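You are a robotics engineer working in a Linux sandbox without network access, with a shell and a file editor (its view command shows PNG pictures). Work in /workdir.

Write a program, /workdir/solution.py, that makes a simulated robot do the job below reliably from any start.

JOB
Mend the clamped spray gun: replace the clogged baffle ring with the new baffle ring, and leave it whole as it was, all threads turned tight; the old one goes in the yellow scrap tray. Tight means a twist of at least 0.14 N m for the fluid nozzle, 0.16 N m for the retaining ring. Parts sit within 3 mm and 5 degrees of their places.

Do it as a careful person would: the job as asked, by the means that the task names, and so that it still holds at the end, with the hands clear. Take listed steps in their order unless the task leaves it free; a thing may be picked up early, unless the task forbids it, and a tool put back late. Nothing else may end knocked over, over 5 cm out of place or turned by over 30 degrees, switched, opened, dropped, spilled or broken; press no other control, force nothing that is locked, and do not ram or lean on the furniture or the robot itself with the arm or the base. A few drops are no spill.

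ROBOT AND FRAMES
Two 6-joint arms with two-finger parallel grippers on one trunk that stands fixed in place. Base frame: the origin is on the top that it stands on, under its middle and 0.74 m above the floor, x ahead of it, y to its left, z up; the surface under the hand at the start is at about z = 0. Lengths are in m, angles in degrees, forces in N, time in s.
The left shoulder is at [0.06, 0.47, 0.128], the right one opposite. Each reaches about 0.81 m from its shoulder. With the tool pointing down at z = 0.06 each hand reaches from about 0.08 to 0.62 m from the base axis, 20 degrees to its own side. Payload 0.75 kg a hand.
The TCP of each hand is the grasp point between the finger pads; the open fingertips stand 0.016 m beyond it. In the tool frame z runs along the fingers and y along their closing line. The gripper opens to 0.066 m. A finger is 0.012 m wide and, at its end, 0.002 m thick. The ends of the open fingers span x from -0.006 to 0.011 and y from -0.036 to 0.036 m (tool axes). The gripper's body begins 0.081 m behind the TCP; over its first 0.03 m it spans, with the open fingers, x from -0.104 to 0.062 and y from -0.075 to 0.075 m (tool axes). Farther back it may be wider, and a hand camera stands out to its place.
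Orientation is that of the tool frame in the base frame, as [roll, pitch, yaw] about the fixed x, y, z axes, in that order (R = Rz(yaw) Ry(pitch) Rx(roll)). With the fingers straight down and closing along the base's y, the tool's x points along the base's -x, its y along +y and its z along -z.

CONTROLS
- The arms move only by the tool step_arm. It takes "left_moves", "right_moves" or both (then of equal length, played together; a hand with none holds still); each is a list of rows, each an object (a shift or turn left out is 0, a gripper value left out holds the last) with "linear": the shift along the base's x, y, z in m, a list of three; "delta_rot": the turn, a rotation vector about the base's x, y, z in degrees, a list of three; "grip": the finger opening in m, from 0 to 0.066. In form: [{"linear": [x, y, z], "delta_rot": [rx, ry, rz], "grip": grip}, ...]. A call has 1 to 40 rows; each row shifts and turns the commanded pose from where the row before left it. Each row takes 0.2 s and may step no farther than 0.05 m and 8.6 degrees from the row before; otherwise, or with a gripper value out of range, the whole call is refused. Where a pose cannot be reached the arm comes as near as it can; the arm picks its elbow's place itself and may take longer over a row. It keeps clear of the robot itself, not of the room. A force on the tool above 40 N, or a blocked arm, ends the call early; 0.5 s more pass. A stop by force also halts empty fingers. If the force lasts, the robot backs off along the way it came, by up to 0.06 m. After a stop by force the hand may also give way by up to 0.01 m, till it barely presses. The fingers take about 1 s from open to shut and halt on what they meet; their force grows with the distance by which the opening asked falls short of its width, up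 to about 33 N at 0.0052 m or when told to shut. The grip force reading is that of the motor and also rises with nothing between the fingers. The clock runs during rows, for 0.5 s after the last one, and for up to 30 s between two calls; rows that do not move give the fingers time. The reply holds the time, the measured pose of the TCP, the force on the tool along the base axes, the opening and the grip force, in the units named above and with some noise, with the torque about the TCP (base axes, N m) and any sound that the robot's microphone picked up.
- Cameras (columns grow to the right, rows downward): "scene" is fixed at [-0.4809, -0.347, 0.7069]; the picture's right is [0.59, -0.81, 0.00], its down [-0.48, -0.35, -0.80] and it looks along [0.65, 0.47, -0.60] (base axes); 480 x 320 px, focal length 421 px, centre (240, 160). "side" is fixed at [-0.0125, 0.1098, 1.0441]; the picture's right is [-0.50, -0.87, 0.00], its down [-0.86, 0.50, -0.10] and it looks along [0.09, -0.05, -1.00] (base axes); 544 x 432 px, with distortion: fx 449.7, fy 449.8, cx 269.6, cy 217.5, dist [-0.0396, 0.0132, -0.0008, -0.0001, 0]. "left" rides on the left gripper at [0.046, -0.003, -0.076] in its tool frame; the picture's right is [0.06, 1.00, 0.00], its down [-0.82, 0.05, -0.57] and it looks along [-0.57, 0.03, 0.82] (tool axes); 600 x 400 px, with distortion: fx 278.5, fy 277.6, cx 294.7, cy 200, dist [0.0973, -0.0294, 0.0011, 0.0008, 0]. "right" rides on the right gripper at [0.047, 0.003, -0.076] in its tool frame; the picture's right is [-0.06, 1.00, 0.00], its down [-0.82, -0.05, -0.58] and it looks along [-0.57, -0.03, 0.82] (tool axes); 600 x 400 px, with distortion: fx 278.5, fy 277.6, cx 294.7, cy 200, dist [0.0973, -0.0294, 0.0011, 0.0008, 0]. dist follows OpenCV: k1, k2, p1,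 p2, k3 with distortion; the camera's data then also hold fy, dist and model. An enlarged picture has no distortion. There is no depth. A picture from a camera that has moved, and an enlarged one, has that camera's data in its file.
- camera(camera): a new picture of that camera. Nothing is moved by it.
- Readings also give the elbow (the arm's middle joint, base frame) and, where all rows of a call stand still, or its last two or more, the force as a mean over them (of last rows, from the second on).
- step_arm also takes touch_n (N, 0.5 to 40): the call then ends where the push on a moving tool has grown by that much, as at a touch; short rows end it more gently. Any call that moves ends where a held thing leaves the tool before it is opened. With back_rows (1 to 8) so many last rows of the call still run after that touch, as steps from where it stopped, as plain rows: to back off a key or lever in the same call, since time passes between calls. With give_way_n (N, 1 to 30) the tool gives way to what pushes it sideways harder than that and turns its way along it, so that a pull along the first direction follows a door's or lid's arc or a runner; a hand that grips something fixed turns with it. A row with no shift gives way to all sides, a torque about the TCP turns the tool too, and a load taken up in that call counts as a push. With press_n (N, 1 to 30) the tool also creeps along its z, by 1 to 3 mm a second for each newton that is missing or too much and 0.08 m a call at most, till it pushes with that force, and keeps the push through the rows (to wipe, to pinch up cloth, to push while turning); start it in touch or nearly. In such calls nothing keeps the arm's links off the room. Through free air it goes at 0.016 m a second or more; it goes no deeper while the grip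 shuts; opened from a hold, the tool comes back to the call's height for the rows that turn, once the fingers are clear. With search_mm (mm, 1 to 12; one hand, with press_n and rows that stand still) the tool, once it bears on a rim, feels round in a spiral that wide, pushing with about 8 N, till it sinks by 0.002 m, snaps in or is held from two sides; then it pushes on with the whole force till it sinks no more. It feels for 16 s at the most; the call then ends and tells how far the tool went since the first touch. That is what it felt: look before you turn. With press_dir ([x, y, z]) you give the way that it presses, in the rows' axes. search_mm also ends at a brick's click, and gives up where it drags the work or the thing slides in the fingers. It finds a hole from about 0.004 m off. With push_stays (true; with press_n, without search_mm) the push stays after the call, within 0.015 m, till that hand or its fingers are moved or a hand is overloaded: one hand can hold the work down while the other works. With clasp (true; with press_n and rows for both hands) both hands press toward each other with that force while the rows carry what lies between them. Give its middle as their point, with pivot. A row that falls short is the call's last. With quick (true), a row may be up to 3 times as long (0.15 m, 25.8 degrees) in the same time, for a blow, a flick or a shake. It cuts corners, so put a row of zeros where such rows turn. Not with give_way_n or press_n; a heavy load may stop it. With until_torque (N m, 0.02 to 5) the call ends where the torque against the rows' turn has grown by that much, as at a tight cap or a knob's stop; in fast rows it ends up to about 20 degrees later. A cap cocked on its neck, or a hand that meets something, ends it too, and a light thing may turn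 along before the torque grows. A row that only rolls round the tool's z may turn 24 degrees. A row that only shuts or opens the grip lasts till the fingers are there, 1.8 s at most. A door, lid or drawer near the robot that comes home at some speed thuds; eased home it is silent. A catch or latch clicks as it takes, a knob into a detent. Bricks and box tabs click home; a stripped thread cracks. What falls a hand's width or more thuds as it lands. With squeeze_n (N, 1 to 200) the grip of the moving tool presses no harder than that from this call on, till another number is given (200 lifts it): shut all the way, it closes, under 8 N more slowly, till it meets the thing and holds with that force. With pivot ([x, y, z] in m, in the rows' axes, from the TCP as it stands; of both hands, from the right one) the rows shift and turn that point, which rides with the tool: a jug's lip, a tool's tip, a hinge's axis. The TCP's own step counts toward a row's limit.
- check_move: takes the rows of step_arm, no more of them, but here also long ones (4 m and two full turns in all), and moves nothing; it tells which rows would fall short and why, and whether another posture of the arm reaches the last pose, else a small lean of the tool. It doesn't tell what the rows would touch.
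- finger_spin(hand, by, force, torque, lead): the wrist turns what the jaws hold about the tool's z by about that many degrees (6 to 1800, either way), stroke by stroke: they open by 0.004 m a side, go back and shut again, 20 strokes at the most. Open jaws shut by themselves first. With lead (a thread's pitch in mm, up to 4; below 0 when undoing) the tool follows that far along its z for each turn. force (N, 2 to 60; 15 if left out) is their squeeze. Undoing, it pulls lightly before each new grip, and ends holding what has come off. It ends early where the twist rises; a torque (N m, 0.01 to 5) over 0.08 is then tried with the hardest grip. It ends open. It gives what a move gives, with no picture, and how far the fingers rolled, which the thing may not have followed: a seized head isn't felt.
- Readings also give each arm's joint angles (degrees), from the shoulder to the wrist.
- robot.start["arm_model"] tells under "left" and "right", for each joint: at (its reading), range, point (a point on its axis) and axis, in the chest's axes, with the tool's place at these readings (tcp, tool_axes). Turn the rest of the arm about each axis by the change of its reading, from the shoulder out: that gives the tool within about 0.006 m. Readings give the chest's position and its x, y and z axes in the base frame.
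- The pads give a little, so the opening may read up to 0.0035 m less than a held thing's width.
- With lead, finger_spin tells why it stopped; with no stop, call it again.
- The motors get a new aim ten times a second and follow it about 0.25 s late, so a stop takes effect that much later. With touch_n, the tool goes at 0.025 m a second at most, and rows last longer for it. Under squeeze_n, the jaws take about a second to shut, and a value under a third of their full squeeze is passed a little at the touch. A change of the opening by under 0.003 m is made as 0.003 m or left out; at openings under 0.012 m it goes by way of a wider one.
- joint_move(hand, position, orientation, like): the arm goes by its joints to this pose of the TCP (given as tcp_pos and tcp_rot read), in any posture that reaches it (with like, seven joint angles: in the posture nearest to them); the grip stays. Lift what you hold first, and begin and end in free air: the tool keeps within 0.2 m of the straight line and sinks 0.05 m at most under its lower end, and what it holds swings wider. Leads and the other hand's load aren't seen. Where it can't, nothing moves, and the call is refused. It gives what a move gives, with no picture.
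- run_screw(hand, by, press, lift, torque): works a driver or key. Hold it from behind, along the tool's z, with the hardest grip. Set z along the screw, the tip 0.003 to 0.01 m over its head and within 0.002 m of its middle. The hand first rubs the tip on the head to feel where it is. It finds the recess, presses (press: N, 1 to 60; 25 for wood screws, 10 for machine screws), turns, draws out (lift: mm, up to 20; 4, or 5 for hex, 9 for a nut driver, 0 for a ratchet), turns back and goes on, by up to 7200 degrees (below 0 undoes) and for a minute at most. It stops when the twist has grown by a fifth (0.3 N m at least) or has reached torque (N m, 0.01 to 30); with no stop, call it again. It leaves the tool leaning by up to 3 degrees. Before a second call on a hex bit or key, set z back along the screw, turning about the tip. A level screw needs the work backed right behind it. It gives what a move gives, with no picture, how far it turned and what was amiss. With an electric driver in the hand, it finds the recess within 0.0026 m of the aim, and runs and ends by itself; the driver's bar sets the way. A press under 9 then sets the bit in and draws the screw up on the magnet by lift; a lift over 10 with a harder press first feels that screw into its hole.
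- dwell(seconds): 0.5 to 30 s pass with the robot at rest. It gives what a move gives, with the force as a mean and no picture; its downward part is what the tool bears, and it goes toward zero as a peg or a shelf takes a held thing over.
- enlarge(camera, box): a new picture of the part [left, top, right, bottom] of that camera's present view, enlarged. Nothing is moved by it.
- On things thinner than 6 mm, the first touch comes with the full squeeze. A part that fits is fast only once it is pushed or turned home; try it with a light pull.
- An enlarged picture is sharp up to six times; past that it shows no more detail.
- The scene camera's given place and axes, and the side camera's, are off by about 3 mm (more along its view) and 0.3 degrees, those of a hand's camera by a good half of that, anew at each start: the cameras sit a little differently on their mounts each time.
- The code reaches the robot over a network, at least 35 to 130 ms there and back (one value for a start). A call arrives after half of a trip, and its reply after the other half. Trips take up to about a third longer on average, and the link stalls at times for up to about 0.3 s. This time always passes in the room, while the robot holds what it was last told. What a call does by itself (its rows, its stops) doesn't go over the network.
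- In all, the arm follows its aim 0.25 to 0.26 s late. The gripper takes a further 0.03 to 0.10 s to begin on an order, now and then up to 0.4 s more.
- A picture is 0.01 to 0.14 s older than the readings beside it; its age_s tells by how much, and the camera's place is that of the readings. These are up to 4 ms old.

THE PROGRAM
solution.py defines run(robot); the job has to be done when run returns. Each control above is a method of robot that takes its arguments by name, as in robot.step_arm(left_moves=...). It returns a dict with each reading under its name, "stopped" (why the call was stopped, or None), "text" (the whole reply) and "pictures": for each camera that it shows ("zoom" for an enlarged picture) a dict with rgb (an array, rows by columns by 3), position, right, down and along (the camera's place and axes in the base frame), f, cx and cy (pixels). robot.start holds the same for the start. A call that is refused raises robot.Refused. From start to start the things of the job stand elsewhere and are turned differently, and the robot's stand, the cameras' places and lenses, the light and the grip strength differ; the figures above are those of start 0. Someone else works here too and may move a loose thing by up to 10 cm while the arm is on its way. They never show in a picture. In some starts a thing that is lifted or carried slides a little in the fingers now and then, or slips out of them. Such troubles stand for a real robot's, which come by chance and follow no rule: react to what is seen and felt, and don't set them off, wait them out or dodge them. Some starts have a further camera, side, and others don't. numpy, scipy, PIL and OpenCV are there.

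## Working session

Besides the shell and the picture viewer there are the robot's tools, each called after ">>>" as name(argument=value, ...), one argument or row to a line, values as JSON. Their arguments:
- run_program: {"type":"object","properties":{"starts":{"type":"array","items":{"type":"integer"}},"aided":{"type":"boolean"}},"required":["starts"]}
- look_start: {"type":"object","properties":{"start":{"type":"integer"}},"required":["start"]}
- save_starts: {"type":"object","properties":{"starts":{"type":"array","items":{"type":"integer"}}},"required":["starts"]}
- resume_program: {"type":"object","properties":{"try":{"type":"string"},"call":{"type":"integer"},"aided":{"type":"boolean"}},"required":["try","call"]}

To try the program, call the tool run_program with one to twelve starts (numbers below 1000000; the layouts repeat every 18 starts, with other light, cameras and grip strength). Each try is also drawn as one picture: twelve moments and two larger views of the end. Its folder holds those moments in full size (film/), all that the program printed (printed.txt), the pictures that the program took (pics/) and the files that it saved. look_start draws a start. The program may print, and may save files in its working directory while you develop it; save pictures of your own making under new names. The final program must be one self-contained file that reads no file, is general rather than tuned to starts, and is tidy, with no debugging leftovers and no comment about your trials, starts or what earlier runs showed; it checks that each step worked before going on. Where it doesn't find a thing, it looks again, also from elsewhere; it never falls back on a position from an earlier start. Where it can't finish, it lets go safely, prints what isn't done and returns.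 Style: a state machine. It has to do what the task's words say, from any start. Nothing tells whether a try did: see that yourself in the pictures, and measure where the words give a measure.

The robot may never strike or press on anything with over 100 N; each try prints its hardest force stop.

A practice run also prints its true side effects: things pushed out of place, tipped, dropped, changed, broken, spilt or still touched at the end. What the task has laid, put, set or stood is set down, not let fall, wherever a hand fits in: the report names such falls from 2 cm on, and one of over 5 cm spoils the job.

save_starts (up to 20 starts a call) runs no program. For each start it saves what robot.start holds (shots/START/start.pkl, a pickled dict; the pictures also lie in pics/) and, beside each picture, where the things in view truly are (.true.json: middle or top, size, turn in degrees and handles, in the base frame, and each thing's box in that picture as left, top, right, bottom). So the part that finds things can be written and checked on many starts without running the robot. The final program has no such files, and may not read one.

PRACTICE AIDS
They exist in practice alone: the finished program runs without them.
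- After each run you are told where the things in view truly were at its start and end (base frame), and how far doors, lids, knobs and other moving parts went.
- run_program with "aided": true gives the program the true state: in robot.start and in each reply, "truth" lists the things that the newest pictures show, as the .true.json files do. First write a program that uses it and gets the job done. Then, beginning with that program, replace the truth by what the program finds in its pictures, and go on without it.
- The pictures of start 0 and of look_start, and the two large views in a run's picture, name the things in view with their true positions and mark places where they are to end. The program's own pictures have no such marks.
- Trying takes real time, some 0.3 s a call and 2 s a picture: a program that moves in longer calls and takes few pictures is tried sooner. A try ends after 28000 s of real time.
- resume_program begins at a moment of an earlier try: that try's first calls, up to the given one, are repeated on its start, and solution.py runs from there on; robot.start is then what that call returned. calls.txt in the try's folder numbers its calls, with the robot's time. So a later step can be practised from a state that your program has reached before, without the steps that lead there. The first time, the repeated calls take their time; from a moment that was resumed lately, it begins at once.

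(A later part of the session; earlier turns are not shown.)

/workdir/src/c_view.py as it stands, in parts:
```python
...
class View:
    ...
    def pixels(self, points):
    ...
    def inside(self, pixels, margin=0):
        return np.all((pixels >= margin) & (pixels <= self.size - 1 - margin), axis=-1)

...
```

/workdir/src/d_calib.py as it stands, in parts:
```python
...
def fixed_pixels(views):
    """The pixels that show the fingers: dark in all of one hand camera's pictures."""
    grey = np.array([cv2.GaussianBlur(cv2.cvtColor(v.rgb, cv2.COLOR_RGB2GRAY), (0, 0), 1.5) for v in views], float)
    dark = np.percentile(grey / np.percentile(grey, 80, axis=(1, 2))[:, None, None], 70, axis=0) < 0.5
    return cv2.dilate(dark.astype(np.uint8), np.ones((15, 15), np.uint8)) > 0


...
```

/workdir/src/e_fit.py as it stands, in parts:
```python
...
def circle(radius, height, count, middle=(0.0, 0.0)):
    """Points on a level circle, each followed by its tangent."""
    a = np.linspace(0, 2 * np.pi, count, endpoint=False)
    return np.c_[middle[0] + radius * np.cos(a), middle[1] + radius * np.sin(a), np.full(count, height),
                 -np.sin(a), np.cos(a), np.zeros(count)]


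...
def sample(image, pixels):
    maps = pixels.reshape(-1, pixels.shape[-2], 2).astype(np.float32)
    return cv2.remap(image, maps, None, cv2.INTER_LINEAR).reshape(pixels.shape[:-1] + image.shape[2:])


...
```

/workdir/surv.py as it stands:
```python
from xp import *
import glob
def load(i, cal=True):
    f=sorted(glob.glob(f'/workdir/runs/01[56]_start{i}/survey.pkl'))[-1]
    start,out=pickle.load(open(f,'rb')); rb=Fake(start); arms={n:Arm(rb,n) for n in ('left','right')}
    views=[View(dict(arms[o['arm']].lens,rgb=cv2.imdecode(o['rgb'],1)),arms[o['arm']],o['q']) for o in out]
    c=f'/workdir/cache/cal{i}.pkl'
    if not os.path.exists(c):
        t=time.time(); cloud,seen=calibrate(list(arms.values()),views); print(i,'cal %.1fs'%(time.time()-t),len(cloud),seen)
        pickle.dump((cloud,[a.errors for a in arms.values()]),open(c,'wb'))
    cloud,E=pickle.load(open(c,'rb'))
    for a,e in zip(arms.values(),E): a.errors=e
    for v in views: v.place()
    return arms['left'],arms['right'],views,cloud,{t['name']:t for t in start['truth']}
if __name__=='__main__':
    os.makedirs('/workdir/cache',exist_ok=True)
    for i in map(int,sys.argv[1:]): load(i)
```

View /workdir/view/a.png

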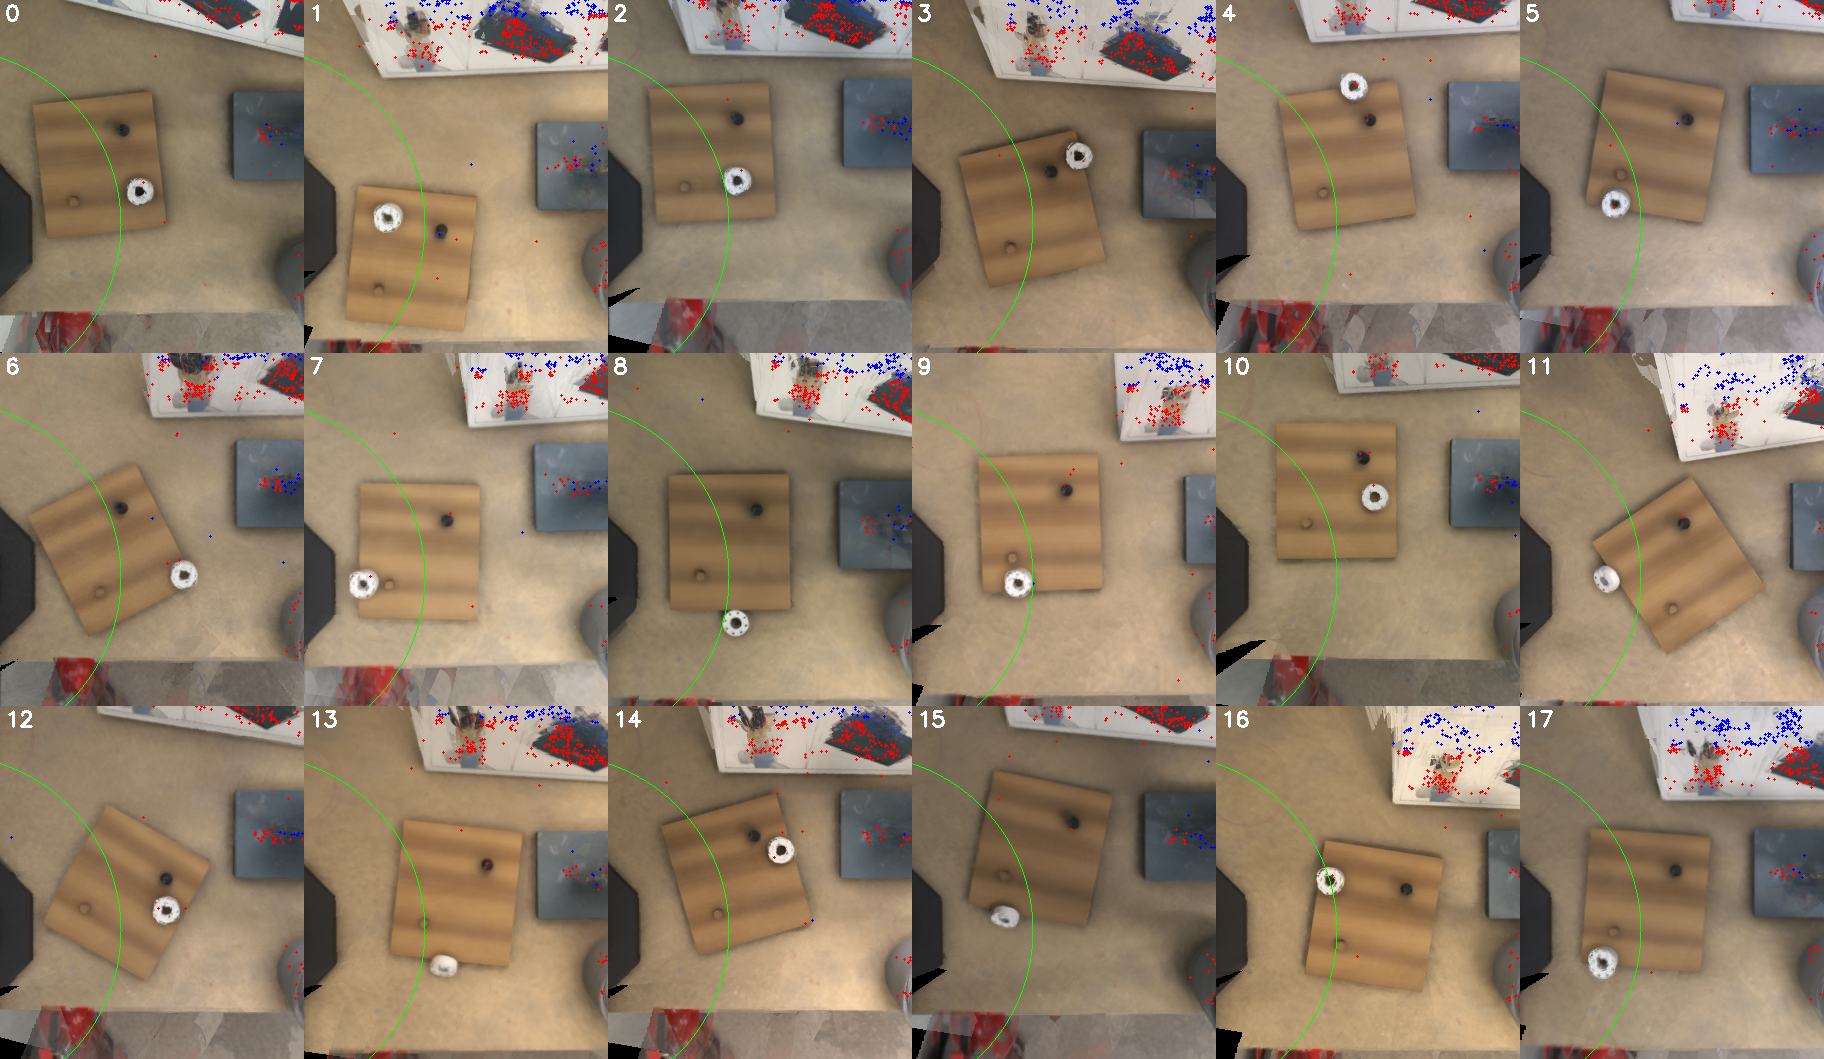

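View /workdir/start0/pics/000_scene.png

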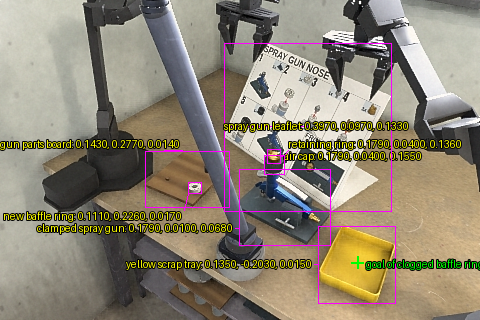

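```bash
cd /workdir; cat runs/013_start16/solution.py; echo ------; cat runs/014_start16/solution.py; ls view
```

```text
import sys; sys.path.insert(0, '/workdir')
from xp import *
keep = []
def run(robot):
    robot = Rec(robot)
    try: go(robot)
    finally: pickle.dump(keep, open('keep.pkl', 'wb')); pickle.dump(STIFF, open('stiff.pkl', 'wb'))
def go(robot):
    L, R, d = resume(robot, '/workdir/state16.pkl'); g = np.array([0.1292, -0.0093, 0]); N = 'fluid nozzle'
    logged(L); logged(R)
    L.move((at(g, 0.185), pointing_down(0)), step=0.01); L.fix_aim(); R.fix_aim(); st(L, 'sync')
    L.move((at(g, 0.185), pointing_down(-120)), grip=0.034); goto(L, at(g, 0.18), -240); goto(L, at(g, 0.1585), -240, step=0.006); L.look()
    for k in range(8):
        L.send([L.centred()]); L.grip(0.0); tq(L, 'held', N)
        if k == 0:
            for _ in range(4): L.roll(5, 5); tq(L, 'bit', N)
            L.roll(300, 20)
        else: L.roll(320, 20)
        tq(L, 'rolled', N); s = sight(L, NOZZLE, at(g, 0.125 + 0.001 * k), keep); L.look()
        p0 = L.pose()[0]; L.move((at(g, p0[2] + 0.006), L.pose()[1]), step=0.002, free=False); tq(L, 'pull', N)
        if L.pose()[0][2] - p0[2] > 0.0035: break
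        L.send([L.centred()], free=False); L.grip(0.034); L.roll(-320, 20)
        s = sight(L, NOZZLE, at(g, 0.125 + 0.001 * k), keep)
        L.settle(at(g, s.foot[2] + 0.0335), pointing_down(-240)); tq(L, 'back', N)
    Rr = L.pose()[1]
    L.move((at(g, 0.195), Rr), step=0.004); tq(L, 'lifted', N); L.look()
    p, r = L.pose(); s = sight(L, NOZZLE, p - 0.0335 * UP, keep); off = (s.foot - p) @ r
    st(L, 'LIFTED')
    P = np.array([0.1107, 0.1622, 0.0]); A = pointing_down(0)
    L.move((at(g, 0.2), A), (at(P, 0.18), A)); goto(L, at(P, 0.085), 0); L.look()
    p, r = L.pose(); s = sight(L, NOZZLE, p - 0.0335 * UP, keep); off = (s.foot - p) @ r
    sight(L, SOCKET, at(P, 0.012), keep)
    goto(L, at(P, 0.031) - A @ off, 0, step=0.004); tq(L, 'near', N)
    for z in (0.026, 0.022, 0.018, 0.015, 0.0125, 0.011):
        L.move((at(P, z) - A @ off, A), step=0.002, free=False); tq(L, 'down', N); st(L)
    L.send([L.centred()], free=False); L.grip(0.04); L.move((at(P, 0.075), A), step=0.01); L.look(); tq(L, 'left', N)
    sight(L, NOZZLE, at(P, 0.013), keep); st(L, 'SOCKETED')
    L.move((at(P, 0.2), A), (np.array([0.2, 0.27, 0.26]), A), grip=0.066)
    R.move((np.array([0.15, -0.15, 0.24]), A), (at(g, 0.2), A))
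    for yaw in (-30, 60, 0):
        R.move((at(g, 0.18), pointing_down(yaw))); s = sight(R, OLD_BAFFLE, at(g, 0.13), keep)
    h = s.foot; R.look(); R.grip(0.046)
    goto(R, at(h, 0.165), 0); goto(R, at(h, h[2] + 0.019), 0, step=0.005); R.send([R.centred()]); R.grip(0.0); tq(R, 'held', 'clogged baffle ring')
    for z in (0.003, 0.006, 0.01, 0.02):
        R.move((at(h, h[2] + 0.019 + z), A), step=0.002, free=False); tq(R, 'up', 'clogged baffle ring')
    R.move((at(h, 0.19), A), step=0.01); p, r = R.pose(); s = sight(R, OLD_BAFFLE, p - 0.019 * UP, keep); R.look(); off = (s.foot - p) @ r
    T = np.array([0.035, -0.237, 0])
    R.move((np.array([0.14, -0.16, 0.19]), A), (at(T, 0.12), A)); R.look(); goto(R, at(T, 0.01) - A @ off, 0, step=0.01); st(R, 'tray')
    R.move((at(T, 0.003) - A @ off, A), step=0.002, free=False); st(R, 'down'); R.send([R.centred()], free=False); R.grip(0.046)
    R.move((at(T, 0.12), A), step=0.01); R.look(); R.move((np.array([0.2, -0.3, 0.28]), A), grip=0.066); tr(R); st(R, 'SCRAPPED')
    L.move((at(g, 0.2), A))
    around(L, g, 0.175, 0.13, keep, 'bare', 0.025); L.look(); tr(L); st(L, 'END')
------
import sys; sys.path.insert(0, '/workdir')
from xp import *
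keep = []
def run(robot):
    robot = Rec(robot)
    try: go(robot)
    finally: pickle.dump(keep, open('keep.pkl', 'wb')); pickle.dump(STIFF, open('stiff.pkl', 'wb'))
def pick(L, shape, foot, rise, yaw, width):
    A = pointing_down(yaw)
    L.move((at(foot, 0.19), A), (at(foot, foot[2] + rise + 0.035), A), grip=width)
    s = sight(L, shape, foot, keep)
    goto(L, s.foot + (rise + 0.015) * UP, yaw, step=0.006); goto(L, s.foot + rise * UP, yaw, step=0.005); L.send([L.centred()]); L.grip(0.0); tq(L, 'held', shape.name)
    L.move((s.foot + (rise + 0.03) * UP, A), step=0.005); L.move((at(foot, 0.21), A))
def put(L, shape, g, rise, yaw, zs):
    A = pointing_down(yaw)
    L.move((at(g, 0.21), L.pose()[1]), (at(g, 0.21), pointing_down(0)), (at(g, 0.21), A), (at(g, zs[0] + rise + 0.01), A))
    p, r = L.pose(); s = sight(L, shape, p - rise * UP, keep); off = (s.foot - p) @ r
    goto(L, at(g, zs[0]) - A @ off, yaw, step=0.004); tq(L, 'near', shape.name)
    for z in zs[1:]:
        L.move((at(g, z) - A @ off, A), step=0.002, free=False); tq(L, 'down %.1f foot %s' % (z * 1000, (L.pose()[0] + L.pose()[1] @ off) * 1000), shape.name)
    return off
def screw(L, shape, g, off, width, rise, seat):
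    N = shape.name
    for k in range(6):
        z = (L.pose()[0] + L.pose()[1] @ off)[2]
        for _ in range(8):
            L.roll(-40, 10); tq(L, 'turned foot %s' % ((L.pose()[0] + L.pose()[1] @ off) * 1000), N)
            if abs(np.degrees(L.aim[5] - L.q[5])) > 1.0: break
        else:
            L.send([L.centred()], free=False); L.grip(width); L.roll(320, 20)
            s = sight(L, shape, at(g, z), keep)
            L.settle(at(g, s.foot[2] + rise), pointing_down(80)); L.send([L.centred()]); L.grip(0); tq(L, 'held', N)
            off = (s.foot - L.pose()[0]) @ L.pose()[1]
            continue
        for _ in range(6):
            L.roll(-6, 6); tq(L, 'tight', N)
        break
    L.send([L.centred()], free=False); L.grip(width); L.move((at(g, 0.19), L.pose()[1]), step=0.006); tq(L, 'left', N); sight(L, shape, at(g, seat), keep)
def go(robot):
    L, R, d = resume(robot, '/workdir/state16.pkl'); g = np.array([0.1292, -0.0092, 0]); N = 'fluid nozzle'
    logged(L); logged(R)
    L.move((at(g, 0.185), pointing_down(0)), step=0.01); L.fix_aim(); st(L, 'sync')
    sight(L, HEAD, at(g, 0.12), keep)
    pick(L, NEW_BAFFLE, np.array([0.1225, 0.2556, 0.012]), 0.0195, -20, 0.048)
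    put(L, NEW_BAFFLE, g, 0.0195, 0, (0.138, 0.134, 0.131, 0.129))
    L.send([L.centred()], free=False); L.grip(0.046); L.move((at(g, 0.18), pointing_down(0)), step=0.006); tq(L, 'left', 'new baffle ring'); sight(L, NEW_BAFFLE, at(g, 0.13), keep); st(L, 'FITTED')
    pick(L, NOZZLE, np.array([0.111, 0.163, 0.013]), 0.033, 0, 0.036)
    off = put(L, NOZZLE, g, 0.033, 80, (0.143, 0.137, 0.133, 0.130, 0.128, 0.1265)); st(L, 'NOZZLE IN')
    screw(L, NOZZLE, g, off, 0.034, 0.033, 0.125); st(L, 'NOZZLE TIGHT')
    pick(L, CAP, np.array([0.0797, 0.2138, 0.012]), 0.022, -90, 0.044)
    put(L, CAP, g, 0.022, -90, (0.163, 0.153, 0.147, 0.143, 0.140, 0.1385))
    L.send([L.centred()], free=False); L.grip(0.044); L.move((at(g, 0.195), pointing_down(-90)), step=0.006); tq(L, 'left', 'air cap'); sight(L, CAP, at(g, 0.14), keep); st(L, 'CAPPED')
    pick(L, RETAINER, np.array([0.0447, 0.1647, 0.012]), 0.019, 0, 0.06)
    off = put(L, RETAINER, g, 0.019, 80, (0.174, 0.16, 0.145, 0.14, 0.135, 0.131, 0.129, 0.127)); st(L, 'RING ON')
    screw(L, RETAINER, g, off, 0.056, 0.019, 0.124); tr(L); st(L, 'END')
004_start0_ba.pkl
a.png
scene0.png
scene1.png
side0.png
side1.png
```

```bash
cd /workdir; cut -c1-260 runs/014_start16/notes.txt | head -120
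```

```text
sync t 467.4 call 2 p [130.64  -9.37 192.17] tilt [-0.1  -0.71] yaw 0.1 F [0.3, -2.6, 2.2] Tz 0.0 open 0.0659 0.0 None []
   sight gun head foot [129.34  -9.32 119.64] tilt [-0.31  0.05] yaw 0.0 sup 0.86 in tool [ 1.17  0.94 72.53]
   sight new baffle ring foot [122.35 255.84  12.44] tilt [0.15 0.02] yaw 25.6 sup 0.94 in tool [  3.54   9.33 171.89]
held t 483.0 aim6 52.49 q6 52.10 lag 0.39 Tz -0.02 Fz 0.0 p [122.69 255.3   32.05] open 0.0308 [(-20.0, [0.123, 0.255, 0.017], 0)] ['hardest press of base, trunk or arm so far: 38 N', 'stops so far: 1']
   sight new baffle ring foot [129.42  -7.98 144.89] tilt [ 0.45 -0.24] yaw 1.2 sup 0.85 in tool [ 0.45 -0.04 19.91]
near t 492.6 aim6 80.64 q6 80.86 lag -0.22 Tz 0.01 Fz -0.9 p [129.84  -9.16 157.03] open 0.0308 [(1.0, [0.129, -0.01, 0.142], 0)] ['hardest press of base, trunk or arm so far: 38 N', 'stops so far: 2']
down 134.0 foot [129.27  -9.41 132.16] t 493.8 aim6 80.43 q6 80.62 lag -0.20 Tz -0.02 Fz 0.0 p [129.7   -9.27 152.07] open 0.0308 [(1.0, [0.129, -0.01, 0.137], 0)] ['hardest press of base, trunk or arm so far: 38 N', 'stops so far: 2']
down 131.0 foot [128.75  -9.72 130.68] t 494.8 aim6 80.73 q6 80.62 lag 0.11 Tz 0.0 Fz -1.9 p [129.23  -9.6  150.58] open 0.0308 [(1.0, [0.129, -0.01, 0.136], 0)] ['hardest press of base, trunk or arm so far: 38 N', 'stops so far: 2']
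down 129.0 foot [129.06  -9.22 130.12] t 495.7 aim6 80.73 q6 80.60 lag 0.12 Tz -0.02 Fz 12.2 p [129.52  -9.13 150.02] open 0.0308 [(1.0, [0.129, -0.01, 0.135], 0)] ['hardest press of base, trunk or arm so far: 38 N', 'stops so far: 2']
left t 499.6 aim6 80.78 q6 80.66 lag 0.12 Tz 0.0 Fz -3.2 p [129.61  -9.12 175.34] open 0.0457 [(1.0, [0.129, -0.01, 0.135], 0)] ['hardest press of base, trunk or arm so far: 38 N', 'stops so far: 2']
   sight new baffle ring foot [128.89  -9.35 130.77] tilt [0.77 0.49] yaw 0.8 sup 0.92 in tool [ 0.84 -0.21 44.57]
FITTED t 499.6 call 27 p [129.61  -9.12 175.34] tilt [ 0.16 -0.04] yaw -0.1 F [0.5, 2.9, -3.2] Tz 0.0 open 0.0457 0.0 None ['hardest press of base, trunk or arm so far: 38 N', 'stops so far: 2']
   sight fluid nozzle foot [110.98 162.88  12.71] tilt [-0.13 -0.03] yaw 0.0 sup 0.94 in tool [ 0.88  0.13 70.63]
held t 509.9 aim6 79.76 q6 79.71 lag 0.04 Tz -0.01 Fz -0.4 p [110.68 162.91  45.53] open 0.0189 [(28.0, [0.111, 0.162, 0.031], 0)] ['hardest press of base, trunk or arm so far: 38 N', 'stops so far: 2']
   sight fluid nozzle foot [129.82  -8.25 153.38] tilt [-0.47  0.28] yaw -0.0 sup 0.84 in tool [-0.63 -0.01 33.22]
near t 523.8 aim6 160.78 q6 160.82 lag -0.04 Tz 0.0 Fz -2.7 p [129.07  -9.94 176.93] open 0.0189 [(108.0, [0.129, -0.01, 0.162], 0)] ['hardest press of base, trunk or arm so far: 38 N', 'stops so far: 2']
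down 137.0 foot [129.42  -9.1  134.86] t 525.4 aim6 160.58 q6 160.83 lag -0.25 Tz 0.01 Fz 1.3 p [129.24  -9.73 168.08] open 0.0189 [(108.0, [0.129, -0.01, 0.153], 0)] ['hardest press of base, trunk or arm so far: 38 N', 'stops so far: 2']
down 133.0 foot [129.49  -9.24 131.23] t 526.4 aim6 160.58 q6 160.81 lag -0.23 Tz 0.02 Fz -1.0 p [129.31  -9.82 164.45] open 0.0189 [(108.0, [0.129, -0.01, 0.149], 0)] ['hardest press of base, trunk or arm so far: 38 N', 'stops so far: 2']
down 130.0 foot [129.59  -9.74 129.18] t 527.3 aim6 160.58 q6 160.82 lag -0.24 Tz 0.0 Fz 1.4 p [129.38 -10.26 162.4 ] open 0.0189 [(108.0, [0.129, -0.01, 0.147], 0)] ['hardest press of base, trunk or arm so far: 38 N', 'stops so far: 2']
down 128.0 foot [129.3   -9.25 127.07] t 528.3 aim6 160.58 q6 160.78 lag -0.20 Tz -0.03 Fz 9.8 p [129.18  -9.86 160.29] open 0.0189 [(109.0, [0.129, -0.01, 0.145], 0)] ['hardest press of base, trunk or arm so far: 38 N', 'stops so far: 2']
down 126.5 foot [129.3   -9.25 127.49] t 529.2 aim6 160.58 q6 160.78 lag -0.20 Tz -0.02 Fz 9.7 p [129.18  -9.83 160.71] open 0.0189 [(109.0, [0.129, -0.01, 0.145], 0)] ['hardest press of base, trunk or arm so far: 38 N', 'stops so far: 2']
NOZZLE IN t 529.2 call 51 p [129.18  -9.83 160.71] tilt [ 0.01 -0.06] yaw 80.0 F [1.0, -3.8, 9.7] Tz -0.02 open 0.0189 32.9 None ['hardest press of base, trunk or arm so far: 38 N', 'stops so far: 2']
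turned foot [129.54  -9.18 127.08] t 530.6 aim6 120.58 q6 121.08 lag -0.50 Tz 0.01 Fz 9.1 p [129.12  -9.49 160.3 ] open 0.0189 [(69.0, [0.129, -0.01, 0.145], 0)] ['hardest press of base, trunk or arm so far: 38 N', 'stops so far: 2']
turned foot [129.64  -9.24 127.13] t 532.0 aim6 80.58 q6 81.18 lag -0.60 Tz 0.01 Fz -2.6 p [129.09  -9.26 160.35] open 0.0189 [(29.0, [0.129, -0.01, 0.145], 0)] ['hardest press of base, trunk or arm so far: 38 N', 'stops so far: 2']
turned foot [129.42  -8.93 126.66] t 533.3 aim6 40.58 q6 41.33 lag -0.74 Tz 0.05 Fz 5.7 p [129.05  -8.64 159.88] open 0.0189 [(-10.0, [0.129, -0.01, 0.145], 0)] ['hardest press of base, trunk or arm so far: 38 N', 'stops so far: 2']
turned foot [129.38  -9.04 126.56] t 534.7 aim6 0.58 q6 1.32 lag -0.74 Tz 0.02 Fz 4.8 p [129.35  -8.57 159.78] open 0.0189 [(-50.0, [0.129, -0.01, 0.145], 0)] ['hardest press of base, trunk or arm so far: 38 N', 'stops so far: 2']
turned foot [129.54  -9.05 126.51] t 536.0 aim6 -39.42 q6 -38.81 lag -0.60 Tz 0.07 Fz 5.4 p [129.84  -8.68 159.73] open 0.0189 [(-90.0, [0.129, -0.01, 0.145], 0)] ['hardest press of base, trunk or arm so far: 38 N', 'stops so far: 2']
turned foot [129.25  -9.3  126.47] t 537.4 aim6 -79.42 q6 -78.60 lag -0.82 Tz 0.0 Fz 5.1 p [129.74  -9.19 159.69] open 0.0189 [(-130.0, [0.129, -0.01, 0.145], 0)] ['hardest press of base, trunk or arm so far: 38 N', 'stops so far: 2']
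turned foot [129.29  -9.08 126.41] t 538.8 aim6 -119.42 q6 -118.82 lag -0.60 Tz 0.02 Fz 5.4 p [129.79  -9.37 159.63] open 0.0189 [(-170.0, [0.129, -0.01, 0.145], 0)] ['hardest press of base, trunk or arm so far: 38 N', 'stops so far: 2']
turned foot [129.21  -8.85 126.1 ] t 540.1 aim6 -159.42 q6 -158.83 lag -0.59 Tz 0.03 Fz 9.4 p [129.48  -9.43 159.32] open 0.0189 [(150.0, [0.129, -0.01, 0.145], 0)] ['hardest press of base, trunk or arm so far: 38 N', 'stops so far: 2']
   sight fluid nozzle foot [129.18  -9.2  126.94] tilt [0.08 0.09] yaw -0.0 sup 0.85 in tool [-1.63  0.51 35.13]
held t 554.9 aim6 160.78 q6 160.82 lag -0.04 Tz 0.02 Fz -0.5 p [129.29  -9.61 160.76] open 0.0187 [(150.0, [0.129, -0.01, 0.145], 0)] ['hardest press of base, trunk or arm so far: 38 N', 'stops so far: 2']
turned foot [129.53  -8.98 126.89] t 556.4 aim6 120.78 q6 121.12 lag -0.34 Tz 0.05 Fz -0.3 p [129.27  -9.44 160.71] open 0.0187 [(110.0, [0.129, -0.01, 0.144], 0)] ['hardest press of base, trunk or arm so far: 38 N', 'stops so far: 2']
turned foot [129.55  -9.17 126.84] t 557.7 aim6 80.78 q6 81.33 lag -0.55 Tz 0.05 Fz -0.6 p [129.04  -9.4  160.66] open 0.0187 [(71.0, [0.129, -0.01, 0.144], 0)] ['hardest press of base, trunk or arm so far: 38 N', 'stops so far: 2']
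turned foot [129.77  -8.95 126.7 ] t 559.1 aim6 40.78 q6 41.40 lag -0.62 Tz 0.01 Fz -5.5 p [129.2   -8.91 160.51] open 0.0187 [(31.0, [0.129, -0.01, 0.144], 0)] ['hardest press of base, trunk or arm so far: 38 N', 'stops so far: 2']
turned foot [129.65  -9.35 126.22] t 560.4 aim6 0.78 q6 1.58 lag -0.80 Tz 0.04 Fz -5.3 p [129.27  -8.99 160.04] open 0.0187 [(-9.0, [0.129, -0.01, 0.144], 0)] ['hardest press of base, trunk or arm so far: 38 N', 'stops so far: 2']
turned foot [129.51  -9.47 126.43] t 561.8 aim6 -39.22 q6 -38.51 lag -0.71 Tz 0.03 Fz -5.1 p [129.44  -8.99 160.25] open 0.0187 [(-49.0, [0.129, -0.01, 0.144], 0)] ['hardest press of base, trunk or arm so far: 38 N', 'stops so far: 2']
turned foot [129.38  -9.55 126.22] t 563.1 aim6 -79.22 q6 -78.81 lag -0.41 Tz 0.03 Fz -4.5 p [129.64  -9.2  160.04] open 0.0187 [(-89.0, [0.129, -0.01, 0.144], 0)] ['hardest press of base, trunk or arm so far: 38 N', 'stops so far: 2']
turned foot [129.2   -9.49 126.17] t 564.5 aim6 -119.22 q6 -118.35 lag -0.87 Tz 0.03 Fz -4.8 p [129.64  -9.43 159.99] open 0.0187 [(-129.0, [0.129, -0.01, 0.144], 0)] ['hardest press of base, trunk or arm so far: 38 N', 'stops so far: 2']
turned foot [129.41  -8.91 125.87] t 566.0 aim6 -159.22 q6 -158.63 lag -0.59 Tz 0.0 Fz -0.1 p [129.75  -9.27 159.69] open 0.0187 [(-169.0, [0.129, -0.01, 0.144], 0)] ['hardest press of base, trunk or arm so far: 38 N', 'stops so far: 2']
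   sight fluid nozzle foot [129.5   -9.12 125.99] tilt [-0.07  0.03] yaw 0.0 sup 0.80 in tool [-0.85  0.16 35.44]
held t 574.3 aim6 161.22 q6 161.28 lag -0.06 Tz -0.02 Fz -0.4 p [129.59  -8.61 158.93] open 0.0189 [(-169.0, [0.129, -0.01, 0.144], 0)] ['hardest press of base, trunk or arm so far: 38 N', 'stops so far: 2']
turned foot [129.4   -9.   125.95] t 575.7 aim6 121.22 q6 122.09 lag -0.87 Tz 0.07 Fz -0.5 p [129.77  -8.84 158.88] open 0.0189 [(152.0, [0.129, -0.01, 0.144], 0)] ['hardest press of base, trunk or arm so far: 38 N', 'stops so far: 2']
turned foot [129.21  -9.11 125.63] t 577.0 aim6 81.22 q6 81.76 lag -0.54 Tz 0.04 Fz -7.8 p [129.67  -9.41 158.57] open 0.0189 [(112.0, [0.129, -0.01, 0.143], 0)] ['hardest press of base, trunk or arm so far: 38 N', 'stops so far: 2']
turned foot [129.26  -8.98 125.89] t 578.4 aim6 41.22 q6 41.91 lag -0.69 Tz 0.02 Fz -6.0 p [129.45  -9.65 158.83] open 0.0189 [(72.0, [0.129, -0.01, 0.143], 0)] ['hardest press of base, trunk or arm so far: 38 N', 'stops so far: 2']
turned foot [129.34  -8.79 125.42] t 579.8 aim6 1.22 q6 1.64 lag -0.43 Tz -0.01 Fz -5.2 p [129.13  -9.62 158.35] open 0.0189 [(32.0, [0.129, -0.01, 0.143], 0)] ['hardest press of base, trunk or arm so far: 38 N', 'stops so far: 2']
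turned foot [130.12  -8.98 125.64] t 581.1 aim6 -38.78 q6 -38.24 lag -0.55 Tz 0.0 Fz -7.6 p [129.4   -9.58 158.57] open 0.0189 [(-8.0, [0.129, -0.01, 0.143], 0)] ['hardest press of base, trunk or arm so far: 38 N', 'stops so far: 2']
turned foot [130.17  -9.09 125.59] t 582.5 aim6 -78.78 q6 -77.93 lag -0.85 Tz 0.02 Fz 0.5 p [129.27  -9.28 158.52] open 0.0189 [(-48.0, [0.129, -0.01, 0.143], 0)] ['hardest press of base, trunk or arm so far: 38 N', 'stops so far: 2']
turned foot [129.99  -9.38 125.54] t 583.9 aim6 -118.78 q6 -117.93 lag -0.85 Tz 0.04 Fz 0.2 p [129.25  -9.13 158.47] open 0.0189 [(-88.0, [0.129, -0.01, 0.143], 0)] ['hardest press of base, trunk or arm so far: 38 N', 'stops so far: 2']
turned foot [129.6   -9.4  125.32] t 585.2 aim6 -158.78 q6 -158.14 lag -0.64 Tz 0.0 Fz -0.3 p [129.28  -8.95 158.26] open 0.0189 [(-128.0, [0.129, -0.01, 0.143], 0)] ['hardest press of base, trunk or arm so far: 38 N', 'stops so far: 2']
   sight fluid nozzle foot [129.29  -9.19 125.08] tilt [-0.01  0.05] yaw 0.0 sup 0.83 in tool [-0.22  0.04 33.74]
held t 592.7 aim6 161.44 q6 161.81 lag -0.37 Tz -0.05 Fz 3.2 p [129.28  -9.79 159.24] open 0.0185 [(-128.0, [0.129, -0.01, 0.143], 0)] ['hardest press of base, trunk or arm so far: 38 N', 'stops so far: 2']
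turned foot [129.51  -8.88 124.77] t 594.1 aim6 121.44 q6 122.38 lag -0.94 Tz 0.04 Fz -0.4 p [129.11  -9.51 158.93] open 0.0189 [(-168.0, [0.129, -0.01, 0.143], 0)] ['hardest press of base, trunk or arm so far: 38 N', 'stops so far: 2']
turned foot [129.71  -8.81 124.77] t 595.4 aim6 81.44 q6 82.39 lag -0.95 Tz 0.06 Fz -0.2 p [129.02  -9.22 158.93] open 0.0189 [(152.0, [0.129, -0.01, 0.143], 0)] ['hardest press of base, trunk or arm so far: 38 N', 'stops so far: 2']
turned foot [129.59  -8.83 124.82] t 596.8 aim6 41.44 q6 42.48 lag -1.04 Tz 0.03 Fz -0.5 p [128.88  -8.88 158.98] open 0.0189 [(112.0, [0.129, -0.01, 0.142], 0)] ['hardest press of base, trunk or arm so far: 38 N', 'stops so far: 2']
tight t 597.6 aim6 35.44 q6 36.48 lag -1.04 Tz 0.18 Fz 0.4 p [128.88  -8.89 158.98] open 0.0189 [(106.0, [0.129, -0.01, 0.142], 0)] ['hardest press of base, trunk or arm so far: 38 N', 'stops so far: 2']
tight t 598.3 aim6 29.44 q6 30.86 lag -1.42 Tz 0.22 Fz 0.2 p [128.85  -8.72 158.98] open 0.0189 [(101.0, [0.129, -0.01, 0.142], 0)] ['hardest press of base, trunk or arm so far: 38 N', 'stops so far: 2']
tight t 599.1 aim6 23.44 q6 25.37 lag -1.93 Tz 0.33 Fz 0.3 p [129.07  -8.65 158.98] open 0.0189 [(95.0, [0.129, -0.01, 0.142], 0)] ['hardest press of base, trunk or arm so far: 38 N', 'stops so far: 2']
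tight t 599.8 aim6 17.44 q6 19.27 lag -1.83 Tz 0.23 Fz 0.3 p [129.07  -8.61 159.03] open 0.0187 [(95.0, [0.129, -0.01, 0.142], 0)] ['hardest press of base, trunk or arm so far: 38 N', 'stops so far: 2']
tight t 600.6 aim6 11.44 q6 12.64 lag -1.20 Tz 0.16 Fz -2.8 p [129.11  -8.63 159.34] open 0.0187 [(95.0, [0.129, -0.01, 0.142], 0)] ['hardest press of base, trunk or arm so far: 38 N', 'stops so far: 2']
tight t 601.4 aim6 5.44 q6 6.89 lag -1.45 Tz 0.28 Fz -0.5 p [129.04  -8.35 159.29] open 0.0189 [(95.0, [0.129, -0.01, 0.142], 0)] ['hardest press of base, trunk or arm so far: 38 N', 'stops so far: 2']
left t 604.8 aim6 6.47 q6 6.71 lag -0.24 Tz 0.0 Fz -2.9 p [129.01  -8.04 193.23] open 0.0338 [(94.0, [0.129, -0.01, 0.142], 0)] ['hardest press of base, trunk or arm so far: 38 N', 'stops so far: 2']
   sight fluid nozzle foot [129.01  -9.31 124.83] tilt [0.04 0.09] yaw 0.0 sup 0.76 in tool [-1.89 -0.84 68.38]
NOZZLE TIGHT t 604.8 call 115 p [129.01  -8.04 193.23] tilt [0.25 0.65] yaw -74.2 F [-1.7, 8.2, -2.9] Tz 0.0 open 0.0338 0.0 None ['hardest press of base, trunk or arm so far: 38 N', 'stops so far: 2']
   sight air cap foot [ 79.67 214.04  11.49] tilt [-0.09 -0.02] yaw 90.0 sup 0.79 in tool [ 0.56  1.22 60.13]
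held t 619.4 aim6 -5.79 q6 -5.54 lag -0.25 Tz 0.0 Fz -1.4 p [ 79.88 213.53  33.43] open 0.0268 [(-90.0, [0.08, 0.213, 0.028], 0)] ['hardest press of base, trunk or arm so far: 38 N', 'stops so far: 2']
   sight air cap foot [130.59  -6.89 174.55] tilt [-0.24 -0.4 ] yaw 89.9 sup 0.71 in tool [ 0.59 -0.42 21.6 ]
near t 639.7 aim6 -9.67 q6 -9.43 lag -0.24 Tz 0.0 Fz 1.1 p [129.84  -9.27 184.19] open 0.0268 [(-90.0, [0.129, -0.009, 0.178], 1)] ['hardest press of base, trunk or arm so far: 38 N', 'stops so far: 2']
down 153.0 foot [129.05  -9.6  154.71] t 641.5 aim6 -9.36 q6 -9.20 lag -0.16 Tz -0.04 Fz 1.3 p [129.46 -10.17 176.31] open 0.0268 [(-90.0, [0.129, -0.011, 0.17], 0)] ['hardest press of base, trunk or arm so far: 38 N', 'stops so far: 2']
down 147.0 foot [128.87  -8.92 145.15] t 643.0 aim6 -9.66 q6 -9.21 lag -0.45 Tz 0.01 Fz 2.2 p [129.3   -9.56 166.74] open 0.0268 [(-90.0, [0.129, -0.01, 0.16], 1)] ['hardest press of base, trunk or arm so far: 38 N', 'stops so far: 2']
down 143.0 foot [129.44  -9.22 144.59] t 644.2 aim6 -9.66 q6 -9.21 lag -0.45 Tz 0.02 Fz 1.4 p [129.85  -9.82 166.18] open 0.0268 [(-90.0, [0.129, -0.01, 0.16], 1)] ['hardest press of base, trunk or arm so far: 38 N', 'stops so far: 2']
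down 140.0 foot [128.89  -9.29 140.34] t 645.6 aim6 -9.66 q6 -9.22 lag -0.44 Tz -0.06 Fz 6.9 p [129.39  -9.86 161.93] open 0.0268 [(-90.0, [0.129, -0.01, 0.156], 0)] ['hardest press of base, trunk or arm so far: 38 N', 'stops so far: 2']
down 138.5 foot [128.9   -9.22 139.92] t 646.5 aim6 -9.66 q6 -9.30 lag -0.36 Tz 0.03 Fz 8.6 p [129.38  -9.76 161.52] open 0.0268 [(-90.0, [0.129, -0.01, 0.156], 0)] ['hardest press of base, trunk or arm so far: 38 N', 'stops so far: 2']
left t 650.2 aim6 -9.32 q6 -9.26 lag -0.06 Tz 0.0 Fz -3.9 p [129.4   -9.07 196.1 ] open 0.0439 [(-90.0, [0.129, -0.01, 0.156], 0)] ['hardest press of base, trunk or arm so far: 38 N', 'stops so far: 2']
   sight air cap foot [128.94  -9.1  139.9 ] tilt [-0.07  0.11] yaw 89.8 sup 0.82 in tool [ 0.22 -0.6  56.2 ]
CAPPED t 650.2 call 150 p [129.4   -9.07 196.1 ] tilt [ 0.15 -0.26] yaw -90.0 F [-1.2, 6.3, -3.9] Tz 0.0 open 0.0439 0.0 None ['hardest press of base, trunk or arm so far: 38 N', 'stops so far: 2']
   sight retaining ring foot [ 44.94 165.01  11.2 ] tilt [-0.17  0.07] yaw 0.0 sup 0.92 in tool [-1.86  0.88 55.72]
held t 664.4 aim6 91.28 q6 91.28 lag 0.00 Tz 0.05 Fz -0.3 p [ 45.37 165.1   30.54] open 0.0414 [(27.0, [0.045, 0.165, 0.024], 0)] ['hardest press of base, trunk or arm so far: 38 N', 'stops so far: 2']
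   sight retaining ring foot [130.56  -8.62 183.18] tilt [-0.09 -0.35] yaw 0.0 sup 0.82 in tool [ 0.64  0.02 19.44]
near t 677.1 aim6 160.09 q6 160.59 lag -0.50 Tz -0.03 Fz -0.2 p [129.28  -8.71 192.67] open 0.0414 [(107.0, [0.129, -0.011, 0.186], 0)] ['hardest press of base, trunk or arm so far: 38 N', 'stops so far: 2']
down 160.0 foot [128.61  -8.62 159.28] t 679.2 aim6 160.37 q6 160.73 lag -0.36 Tz 0.02 Fz 1.6 p [128.76  -8.08 178.72] open 0.0414 [(107.0, [0.128, -0.009, 0.172], 0)] ['hardest press of base, trunk or arm so far: 38 N', 'stops so far: 2']
down 145.0 foot [129.37  -8.58 144.09] t 681.6 aim6 160.37 q6 160.76 lag -0.39 Tz 0.0 Fz 0.9 p [129.51  -8.02 163.53] open 0.0414 [(107.0, [0.129, -0.01, 0.157], 0)] ['hardest press of base, trunk or arm so far: 38 N', 'stops so far: 2']
down 140.0 foot [129.26  -8.22 139.34] t 682.9 aim6 160.14 q6 160.52 lag -0.38 Tz 0.0 Fz 1.8 p [129.4   -7.68 158.78] open 0.0414 [(107.0, [0.129, -0.009, 0.152], 0)] ['hardest press of base, trunk or arm so far: 38 N', 'stops so far: 2']
down 135.0 foot [128.74  -8.26 132.48] t 684.3 aim6 160.37 q6 160.51 lag -0.15 Tz -0.01 Fz 1.9 p [128.89  -7.7  151.92] open 0.0414 [(107.0, [0.128, -0.009, 0.146], 0)] ['hardest press of base, trunk or arm so far: 38 N', 'stops so far: 2']
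down 131.0 foot [129.41  -8.49 127.78] t 685.3 aim6 160.37 q6 160.49 lag -0.12 Tz 0.03 Fz 6.6 p [129.55  -7.88 147.22] open 0.0414 [(107.0, [0.129, -0.01, 0.141], 0)] ['hardest press of base, trunk or arm so far: 38 N', 'stops so far: 2']
down 129.0 foot [129.43  -8.53 127.82] t 686.2 aim6 160.37 q6 160.50 lag -0.13 Tz 0.02 Fz -4.6 p [129.57  -8.04 147.26] open 0.0414 [(107.0, [0.129, -0.01, 0.141], 0)] ['hardest press of base, trunk or arm so far: 38 N', 'stops so far: 2']
down 127.0 foot [129.44  -8.68 128.2 ] t 687.2 aim6 160.37 q6 160.49 lag -0.12 Tz -0.01 Fz 5.9 p [129.57  -8.04 147.64] open 0.0414 [(107.0, [0.129, -0.01, 0.141], 0)] ['hardest press of base, trunk or arm so far: 38 N', 'stops so far: 2']
RING ON t 687.2 call 176 p [129.57  -8.04 147.64] tilt [ 0.01 -0.06] yaw 79.8 F [1.7, -7.6, 5.9] Tz -0.01 open 0.0414 33.1 None ['hardest press of base, trunk or arm so far: 38 N', 'stops so far: 2']
turned foot [129.94  -8.72 127.53] t 688.5 aim6 120.37 q6 121.32 lag -0.95 Tz 0.02 Fz -1.4 p [130.4   -8.2  146.97] open 0.0414 [(68.0, [0.129, -0.01, 0.141], 0)] ['hardest press of base, trunk or arm so far: 38 N', 'stops so far: 2']
turned foot [130.    -9.12 127.48] t 689.9 aim6 80.37 q6 81.22 lag -0.85 Tz 0.04 Fz -0.9 p [130.59  -8.93 146.92] open 0.0414 [(28.0, [0.129, -0.01, 0.141], 0)] ['hardest press of base, trunk or arm so far: 38 N', 'stops so far: 2']
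turned foot [130.01  -9.51 127.43] t 691.3 aim6 40.37 q6 41.14 lag -0.77 Tz 0.03 Fz -9.3 p [130.48  -9.66 146.87] open 0.0414 [(-12.0, [0.129, -0.01, 0.14], 0)] ['hardest press of base, trunk or arm so far: 38 N', 'stops so far: 2']
turned foot [129.39  -9.6  127.26] t 692.6 aim6 0.37 q6 1.31 lag -0.94 Tz 0.07 Fz -8.7 p [129.51  -9.98 146.71] open 0.0414 [(-53.0, [0.129, -0.01, 0.14], 0)] ['hardest press of base, trunk or arm so far: 38 N', 'stops so far: 2']
turned foot [129.11  -9.38 127.21] t 694.0 aim6 -39.63 q6 -38.48 lag -1.15 Tz 0.07 Fz -0.3 p [128.86  -9.7  146.65] open 0.0414 [(-93.0, [0.129, -0.01, 0.14], 0)] ['hardest press of base, trunk or arm so far: 38 N', 'stops so far: 2']
tight t 694.8 aim6 -45.63 q6 -44.86 lag -0.77 Tz 0.04 Fz -11.3 p [128.81  -9.67 146.91] open 0.0414 [(-99.0, [0.129, -0.01, 0.14], 0)] ['hardest press of base, trunk or arm so far: 38 N', 'stops so far: 2']
tight t 695.5 aim6 -51.63 q6 -50.69 lag -0.94 Tz 0.03 Fz -1.9 p [128.51  -9.74 146.75] open 0.0414 [(-105.0, [0.129, -0.01, 0.14], 0)] ['hardest press of base, trunk or arm so far: 38 N', 'stops so far: 2']
tight t 696.3 aim6 -57.63 q6 -56.71 lag -0.92 Tz 0.06 Fz -1.3 p [128.67  -9.66 146.76] open 0.0414 [(-111.0, [0.129, -0.01, 0.14], 0)] ['hardest press of base, trunk or arm so far: 38 N', 'stops so far: 2']
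tight t 697.0 aim6 -63.63 q6 -62.72 lag -0.92 Tz 0.03 Fz 0.1 p [128.61  -9.61 146.71] open 0.0414 [(-117.0, [0.129, -0.01, 0.14], 0)] ['hardest press of base, trunk or arm so far: 38 N', 'stops so far: 2']
tight t 697.8 aim6 -69.63 q6 -68.70 lag -0.93 Tz 0.06 Fz -0.3 p [128.61  -9.61 146.71] open 0.0414 [(-123.0, [0.129, -0.01, 0.14], 0)] ['hardest press of base, trunk or arm so far: 38 N', 'stops so far: 2']
tight t 698.8 aim6 -75.63 q6 -74.61 lag -1.02 Tz 0.03 Fz 2.1 p [128.52  -9.36 146.44] open 0.0414 [(-129.0, [0.129, -0.01, 0.14], 0)] ['hardest press of base, trunk or arm so far: 38 N', 'stops so far: 2']
left t 703.3 aim6 -75.44 q6 -74.68 lag -0.76 Tz 0.01 Fz -3.3 p [129.14  -8.47 191.91] open 0.0563 [(-129.0, [0.129, -0.01, 0.14], 0)] ['hardest press of base, trunk or arm so far: 38 N', 'stops so far: 2']
   sight retaining ring foot [128.69  -8.98 127.31] tilt [0.55 0.16] yaw -0.0 sup 0.64 in tool [-0.32 -0.31 64.61]
       new baffle ring [0.129, -0.01, 0.135] 0.0 0 [0.13, 0.14]
       air cap [0.129, -0.01, 0.156] -91.0 0 [0.14, 0.171]
       fluid nozzle [0.129, -0.01, 0.142] 94.0 0 [0.125, 0.16]
       retaining ring [0.129, -0.01, 0.14] -129.0 0 [0.128, 0.152]
       clogged baffle ring [0.035, -0.238, 0.009] -90.0 0 [0.004, 0.014]
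END t 703.3 call 191 p [129.14  -8.47 191.91] tilt [-0.03 -0.59] yaw -155.4 F [0.1, 3.2, -3.3] Tz 0.01 open 0.0563 0.1 None ['hardest press of base, trunk or arm so far: 38 N', 'stops so far: 2']
```

```bash
cd /workdir; cat > t10.py <<'E'
from surv import *
import warnings; warnings.simplefilter('ignore')
def col(views,hid,P):
    st=[]
    for v in views:
        u=v.pixels(P); im=sample(v.rgb,u).astype(np.float32); ok=v.inside(u,2)&(sample(hid.astype(np.float32),u)<0.1)
        im[~ok]=np.nan; st.append(im)
    return np.nanmedian(st,0)
ims=[]
for i in range(18):
    L,R,views,cloud,T=load(i)
    out=[]
    for a,ys in ((L,np.arange(0.36,-0.05,-0.002)),(R,np.arange(0.05,-0.36,-0.002))):
        vs=[v for v in views if v.arm is a]; hid=fixed_pixels(vs)
        G=np.stack(np.meshgrid(np.arange(0.30,-0.06,-0.002),ys,[0.0],indexing='ij'),-1)[:,:,0]
        m=col(vs,hid,G); ref=np.nanmedian(m.reshape(-1,3),0); out.append(ref.round())
        def c(foot,r,z): return np.nanmedian(col(vs,hid,(circle(r,z,24)[:,:3]+at(foot,0))[None])[0],0)/ref
        if a is L:
            b=T['gun parts board']['centre']; n=T['new baffle ring']['centre']; g=T['air cap']['centre']
            out+=[c(b,0.03,0.012),c(n,0.01,n[2]+0.005),c(g,0.006,0.161),c(g,0.018,0.148)]
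        else: out+=[c(T['scrap']['top'],0.03,0.004)]; ims.append(np.nan_to_num(m).astype(np.uint8))
    print(i,*out)
cv2.imwrite('view/a.png',np.vstack([np.hstack(ims[k:k+6]) for k in range(0,18,6)])[...,::-1])
E
python3 t10.py
```

```text
0 [130. 111.  89.] [1.02 0.95 0.81] [0.79 0.89 1.01] [1.36 1.33 0.82] [0.89 0.87 0.75] [178. 160. 120.] [1.26 1.19 0.49]
1 [168. 142. 111.] [0.98 0.9  0.77] [1.41 1.67 2.09] [1.12 1.04 0.61] [0.51 0.59 0.63] [227. 198. 155.] [1.11 1.27 0.87]
2 [128. 113. 100.] [0.93 0.86 0.75] [1.08 1.21 1.36] [1.24 1.2  0.76] [0.54 0.64 0.63] [182. 164. 134.] [1.39 1.33 0.58]
3 [123. 101.  78.] [1.05 0.98 0.87] [1.55 1.83 2.28] [1.03 1.02 0.63] [0.49 0.63 0.71] [181. 160. 124.] [1.35 1.3  0.6 ]
4 [153. 130. 114.] [0.96 0.88 0.75] [1.54 1.8  2.12] [1.46 1.45 0.93] [0.51 0.55 0.61] [214. 185. 149.] [1.19 1.35 0.74]
5 [140. 122. 108.] [1.02 0.94 0.81] [1.63 1.9  2.24] [1.24 1.15 0.63] [0.46 0.53 0.66] [199. 178. 143.] [1.28 1.37 0.74]
6 [149. 126. 107.] [1.03 0.95 0.8 ] [1.51 1.75 2.06] [1.43 1.37 0.87] [0.54 0.57 0.59] [192. 168. 131.] [1.31 1.35 0.7 ]
7 [172. 149. 124.] [1.05 0.97 0.84] [0.99 1.01 1.09] [1.29 1.32 1.07] [0.64 0.63 0.69] [214. 192. 156.] [1.19 1.3  0.83]
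8 [124. 107.  86.] [1.02 0.94 0.82] [1.63 1.9  2.29] [1.39 1.29 0.68] [0.64 0.73 0.8 ] [161. 142. 105.] [1.53 1.52 0.85]
9 [170. 144. 118.] [0.97 0.88 0.76] [1.5  1.75 2.09] [1.27 1.2  0.7 ] [0.72 0.7  0.59] [190. 162. 125.] [1.34 1.37 0.72]
10 [148. 127. 101.] [1.01 0.93 0.77] [1.43 1.68 2.06] [1.24 1.18 0.78] [0.55 0.6  0.57] [200. 164. 123.] [1.16 1.26 0.73]
11 [156. 131. 107.] [1.06 0.99 0.85] [1.26 1.44 1.74] [1.49 1.56 1.21] [0.58 0.68 0.78] [200. 174. 137.] [1.27 1.4  0.82]
12 [150. 127. 104.] [0.99 0.9  0.78] [1.54 1.78 2.15] [1.12 1.05 0.64] [0.43 0.5  0.54] [190. 165. 132.] [1.32 1.3  0.53]
13 [163. 133. 101.] [1.04 0.95 0.82] [1.25 1.44 1.73] [1.19 1.1  0.6 ] [0.47 0.53 0.65] [218. 184. 133.] [1.17 1.3  0.82]
14 [145. 118.  92.] [0.99 0.91 0.79] [1.74 2.05 2.5 ] [1.27 1.18 0.65] [0.46 0.54 0.68] [230. 210. 165.] [1.11 1.21 0.95]
15 [116.  96.  80.] [0.99 0.94 0.81] [1.57 1.85 2.18] [1.23 1.18 0.65] [0.38 0.46 0.57] [174. 148. 115.] [1.35 1.25 0.53]
16 [159. 131.  97.] [1.02 0.92 0.81] [1.53 1.78 2.21] [1.27 1.21 0.69] [0.65 0.69 0.75] [170. 144. 100.] [1.49 1.58 1.06]
17 [132. 113.  94.] [1.06 0.96 0.84] [1.77 2.06 2.48] [1.14 1.05 0.57] [0.46 0.56 0.64] [181. 161. 126.] [1.41 1.5  0.8 ]
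```

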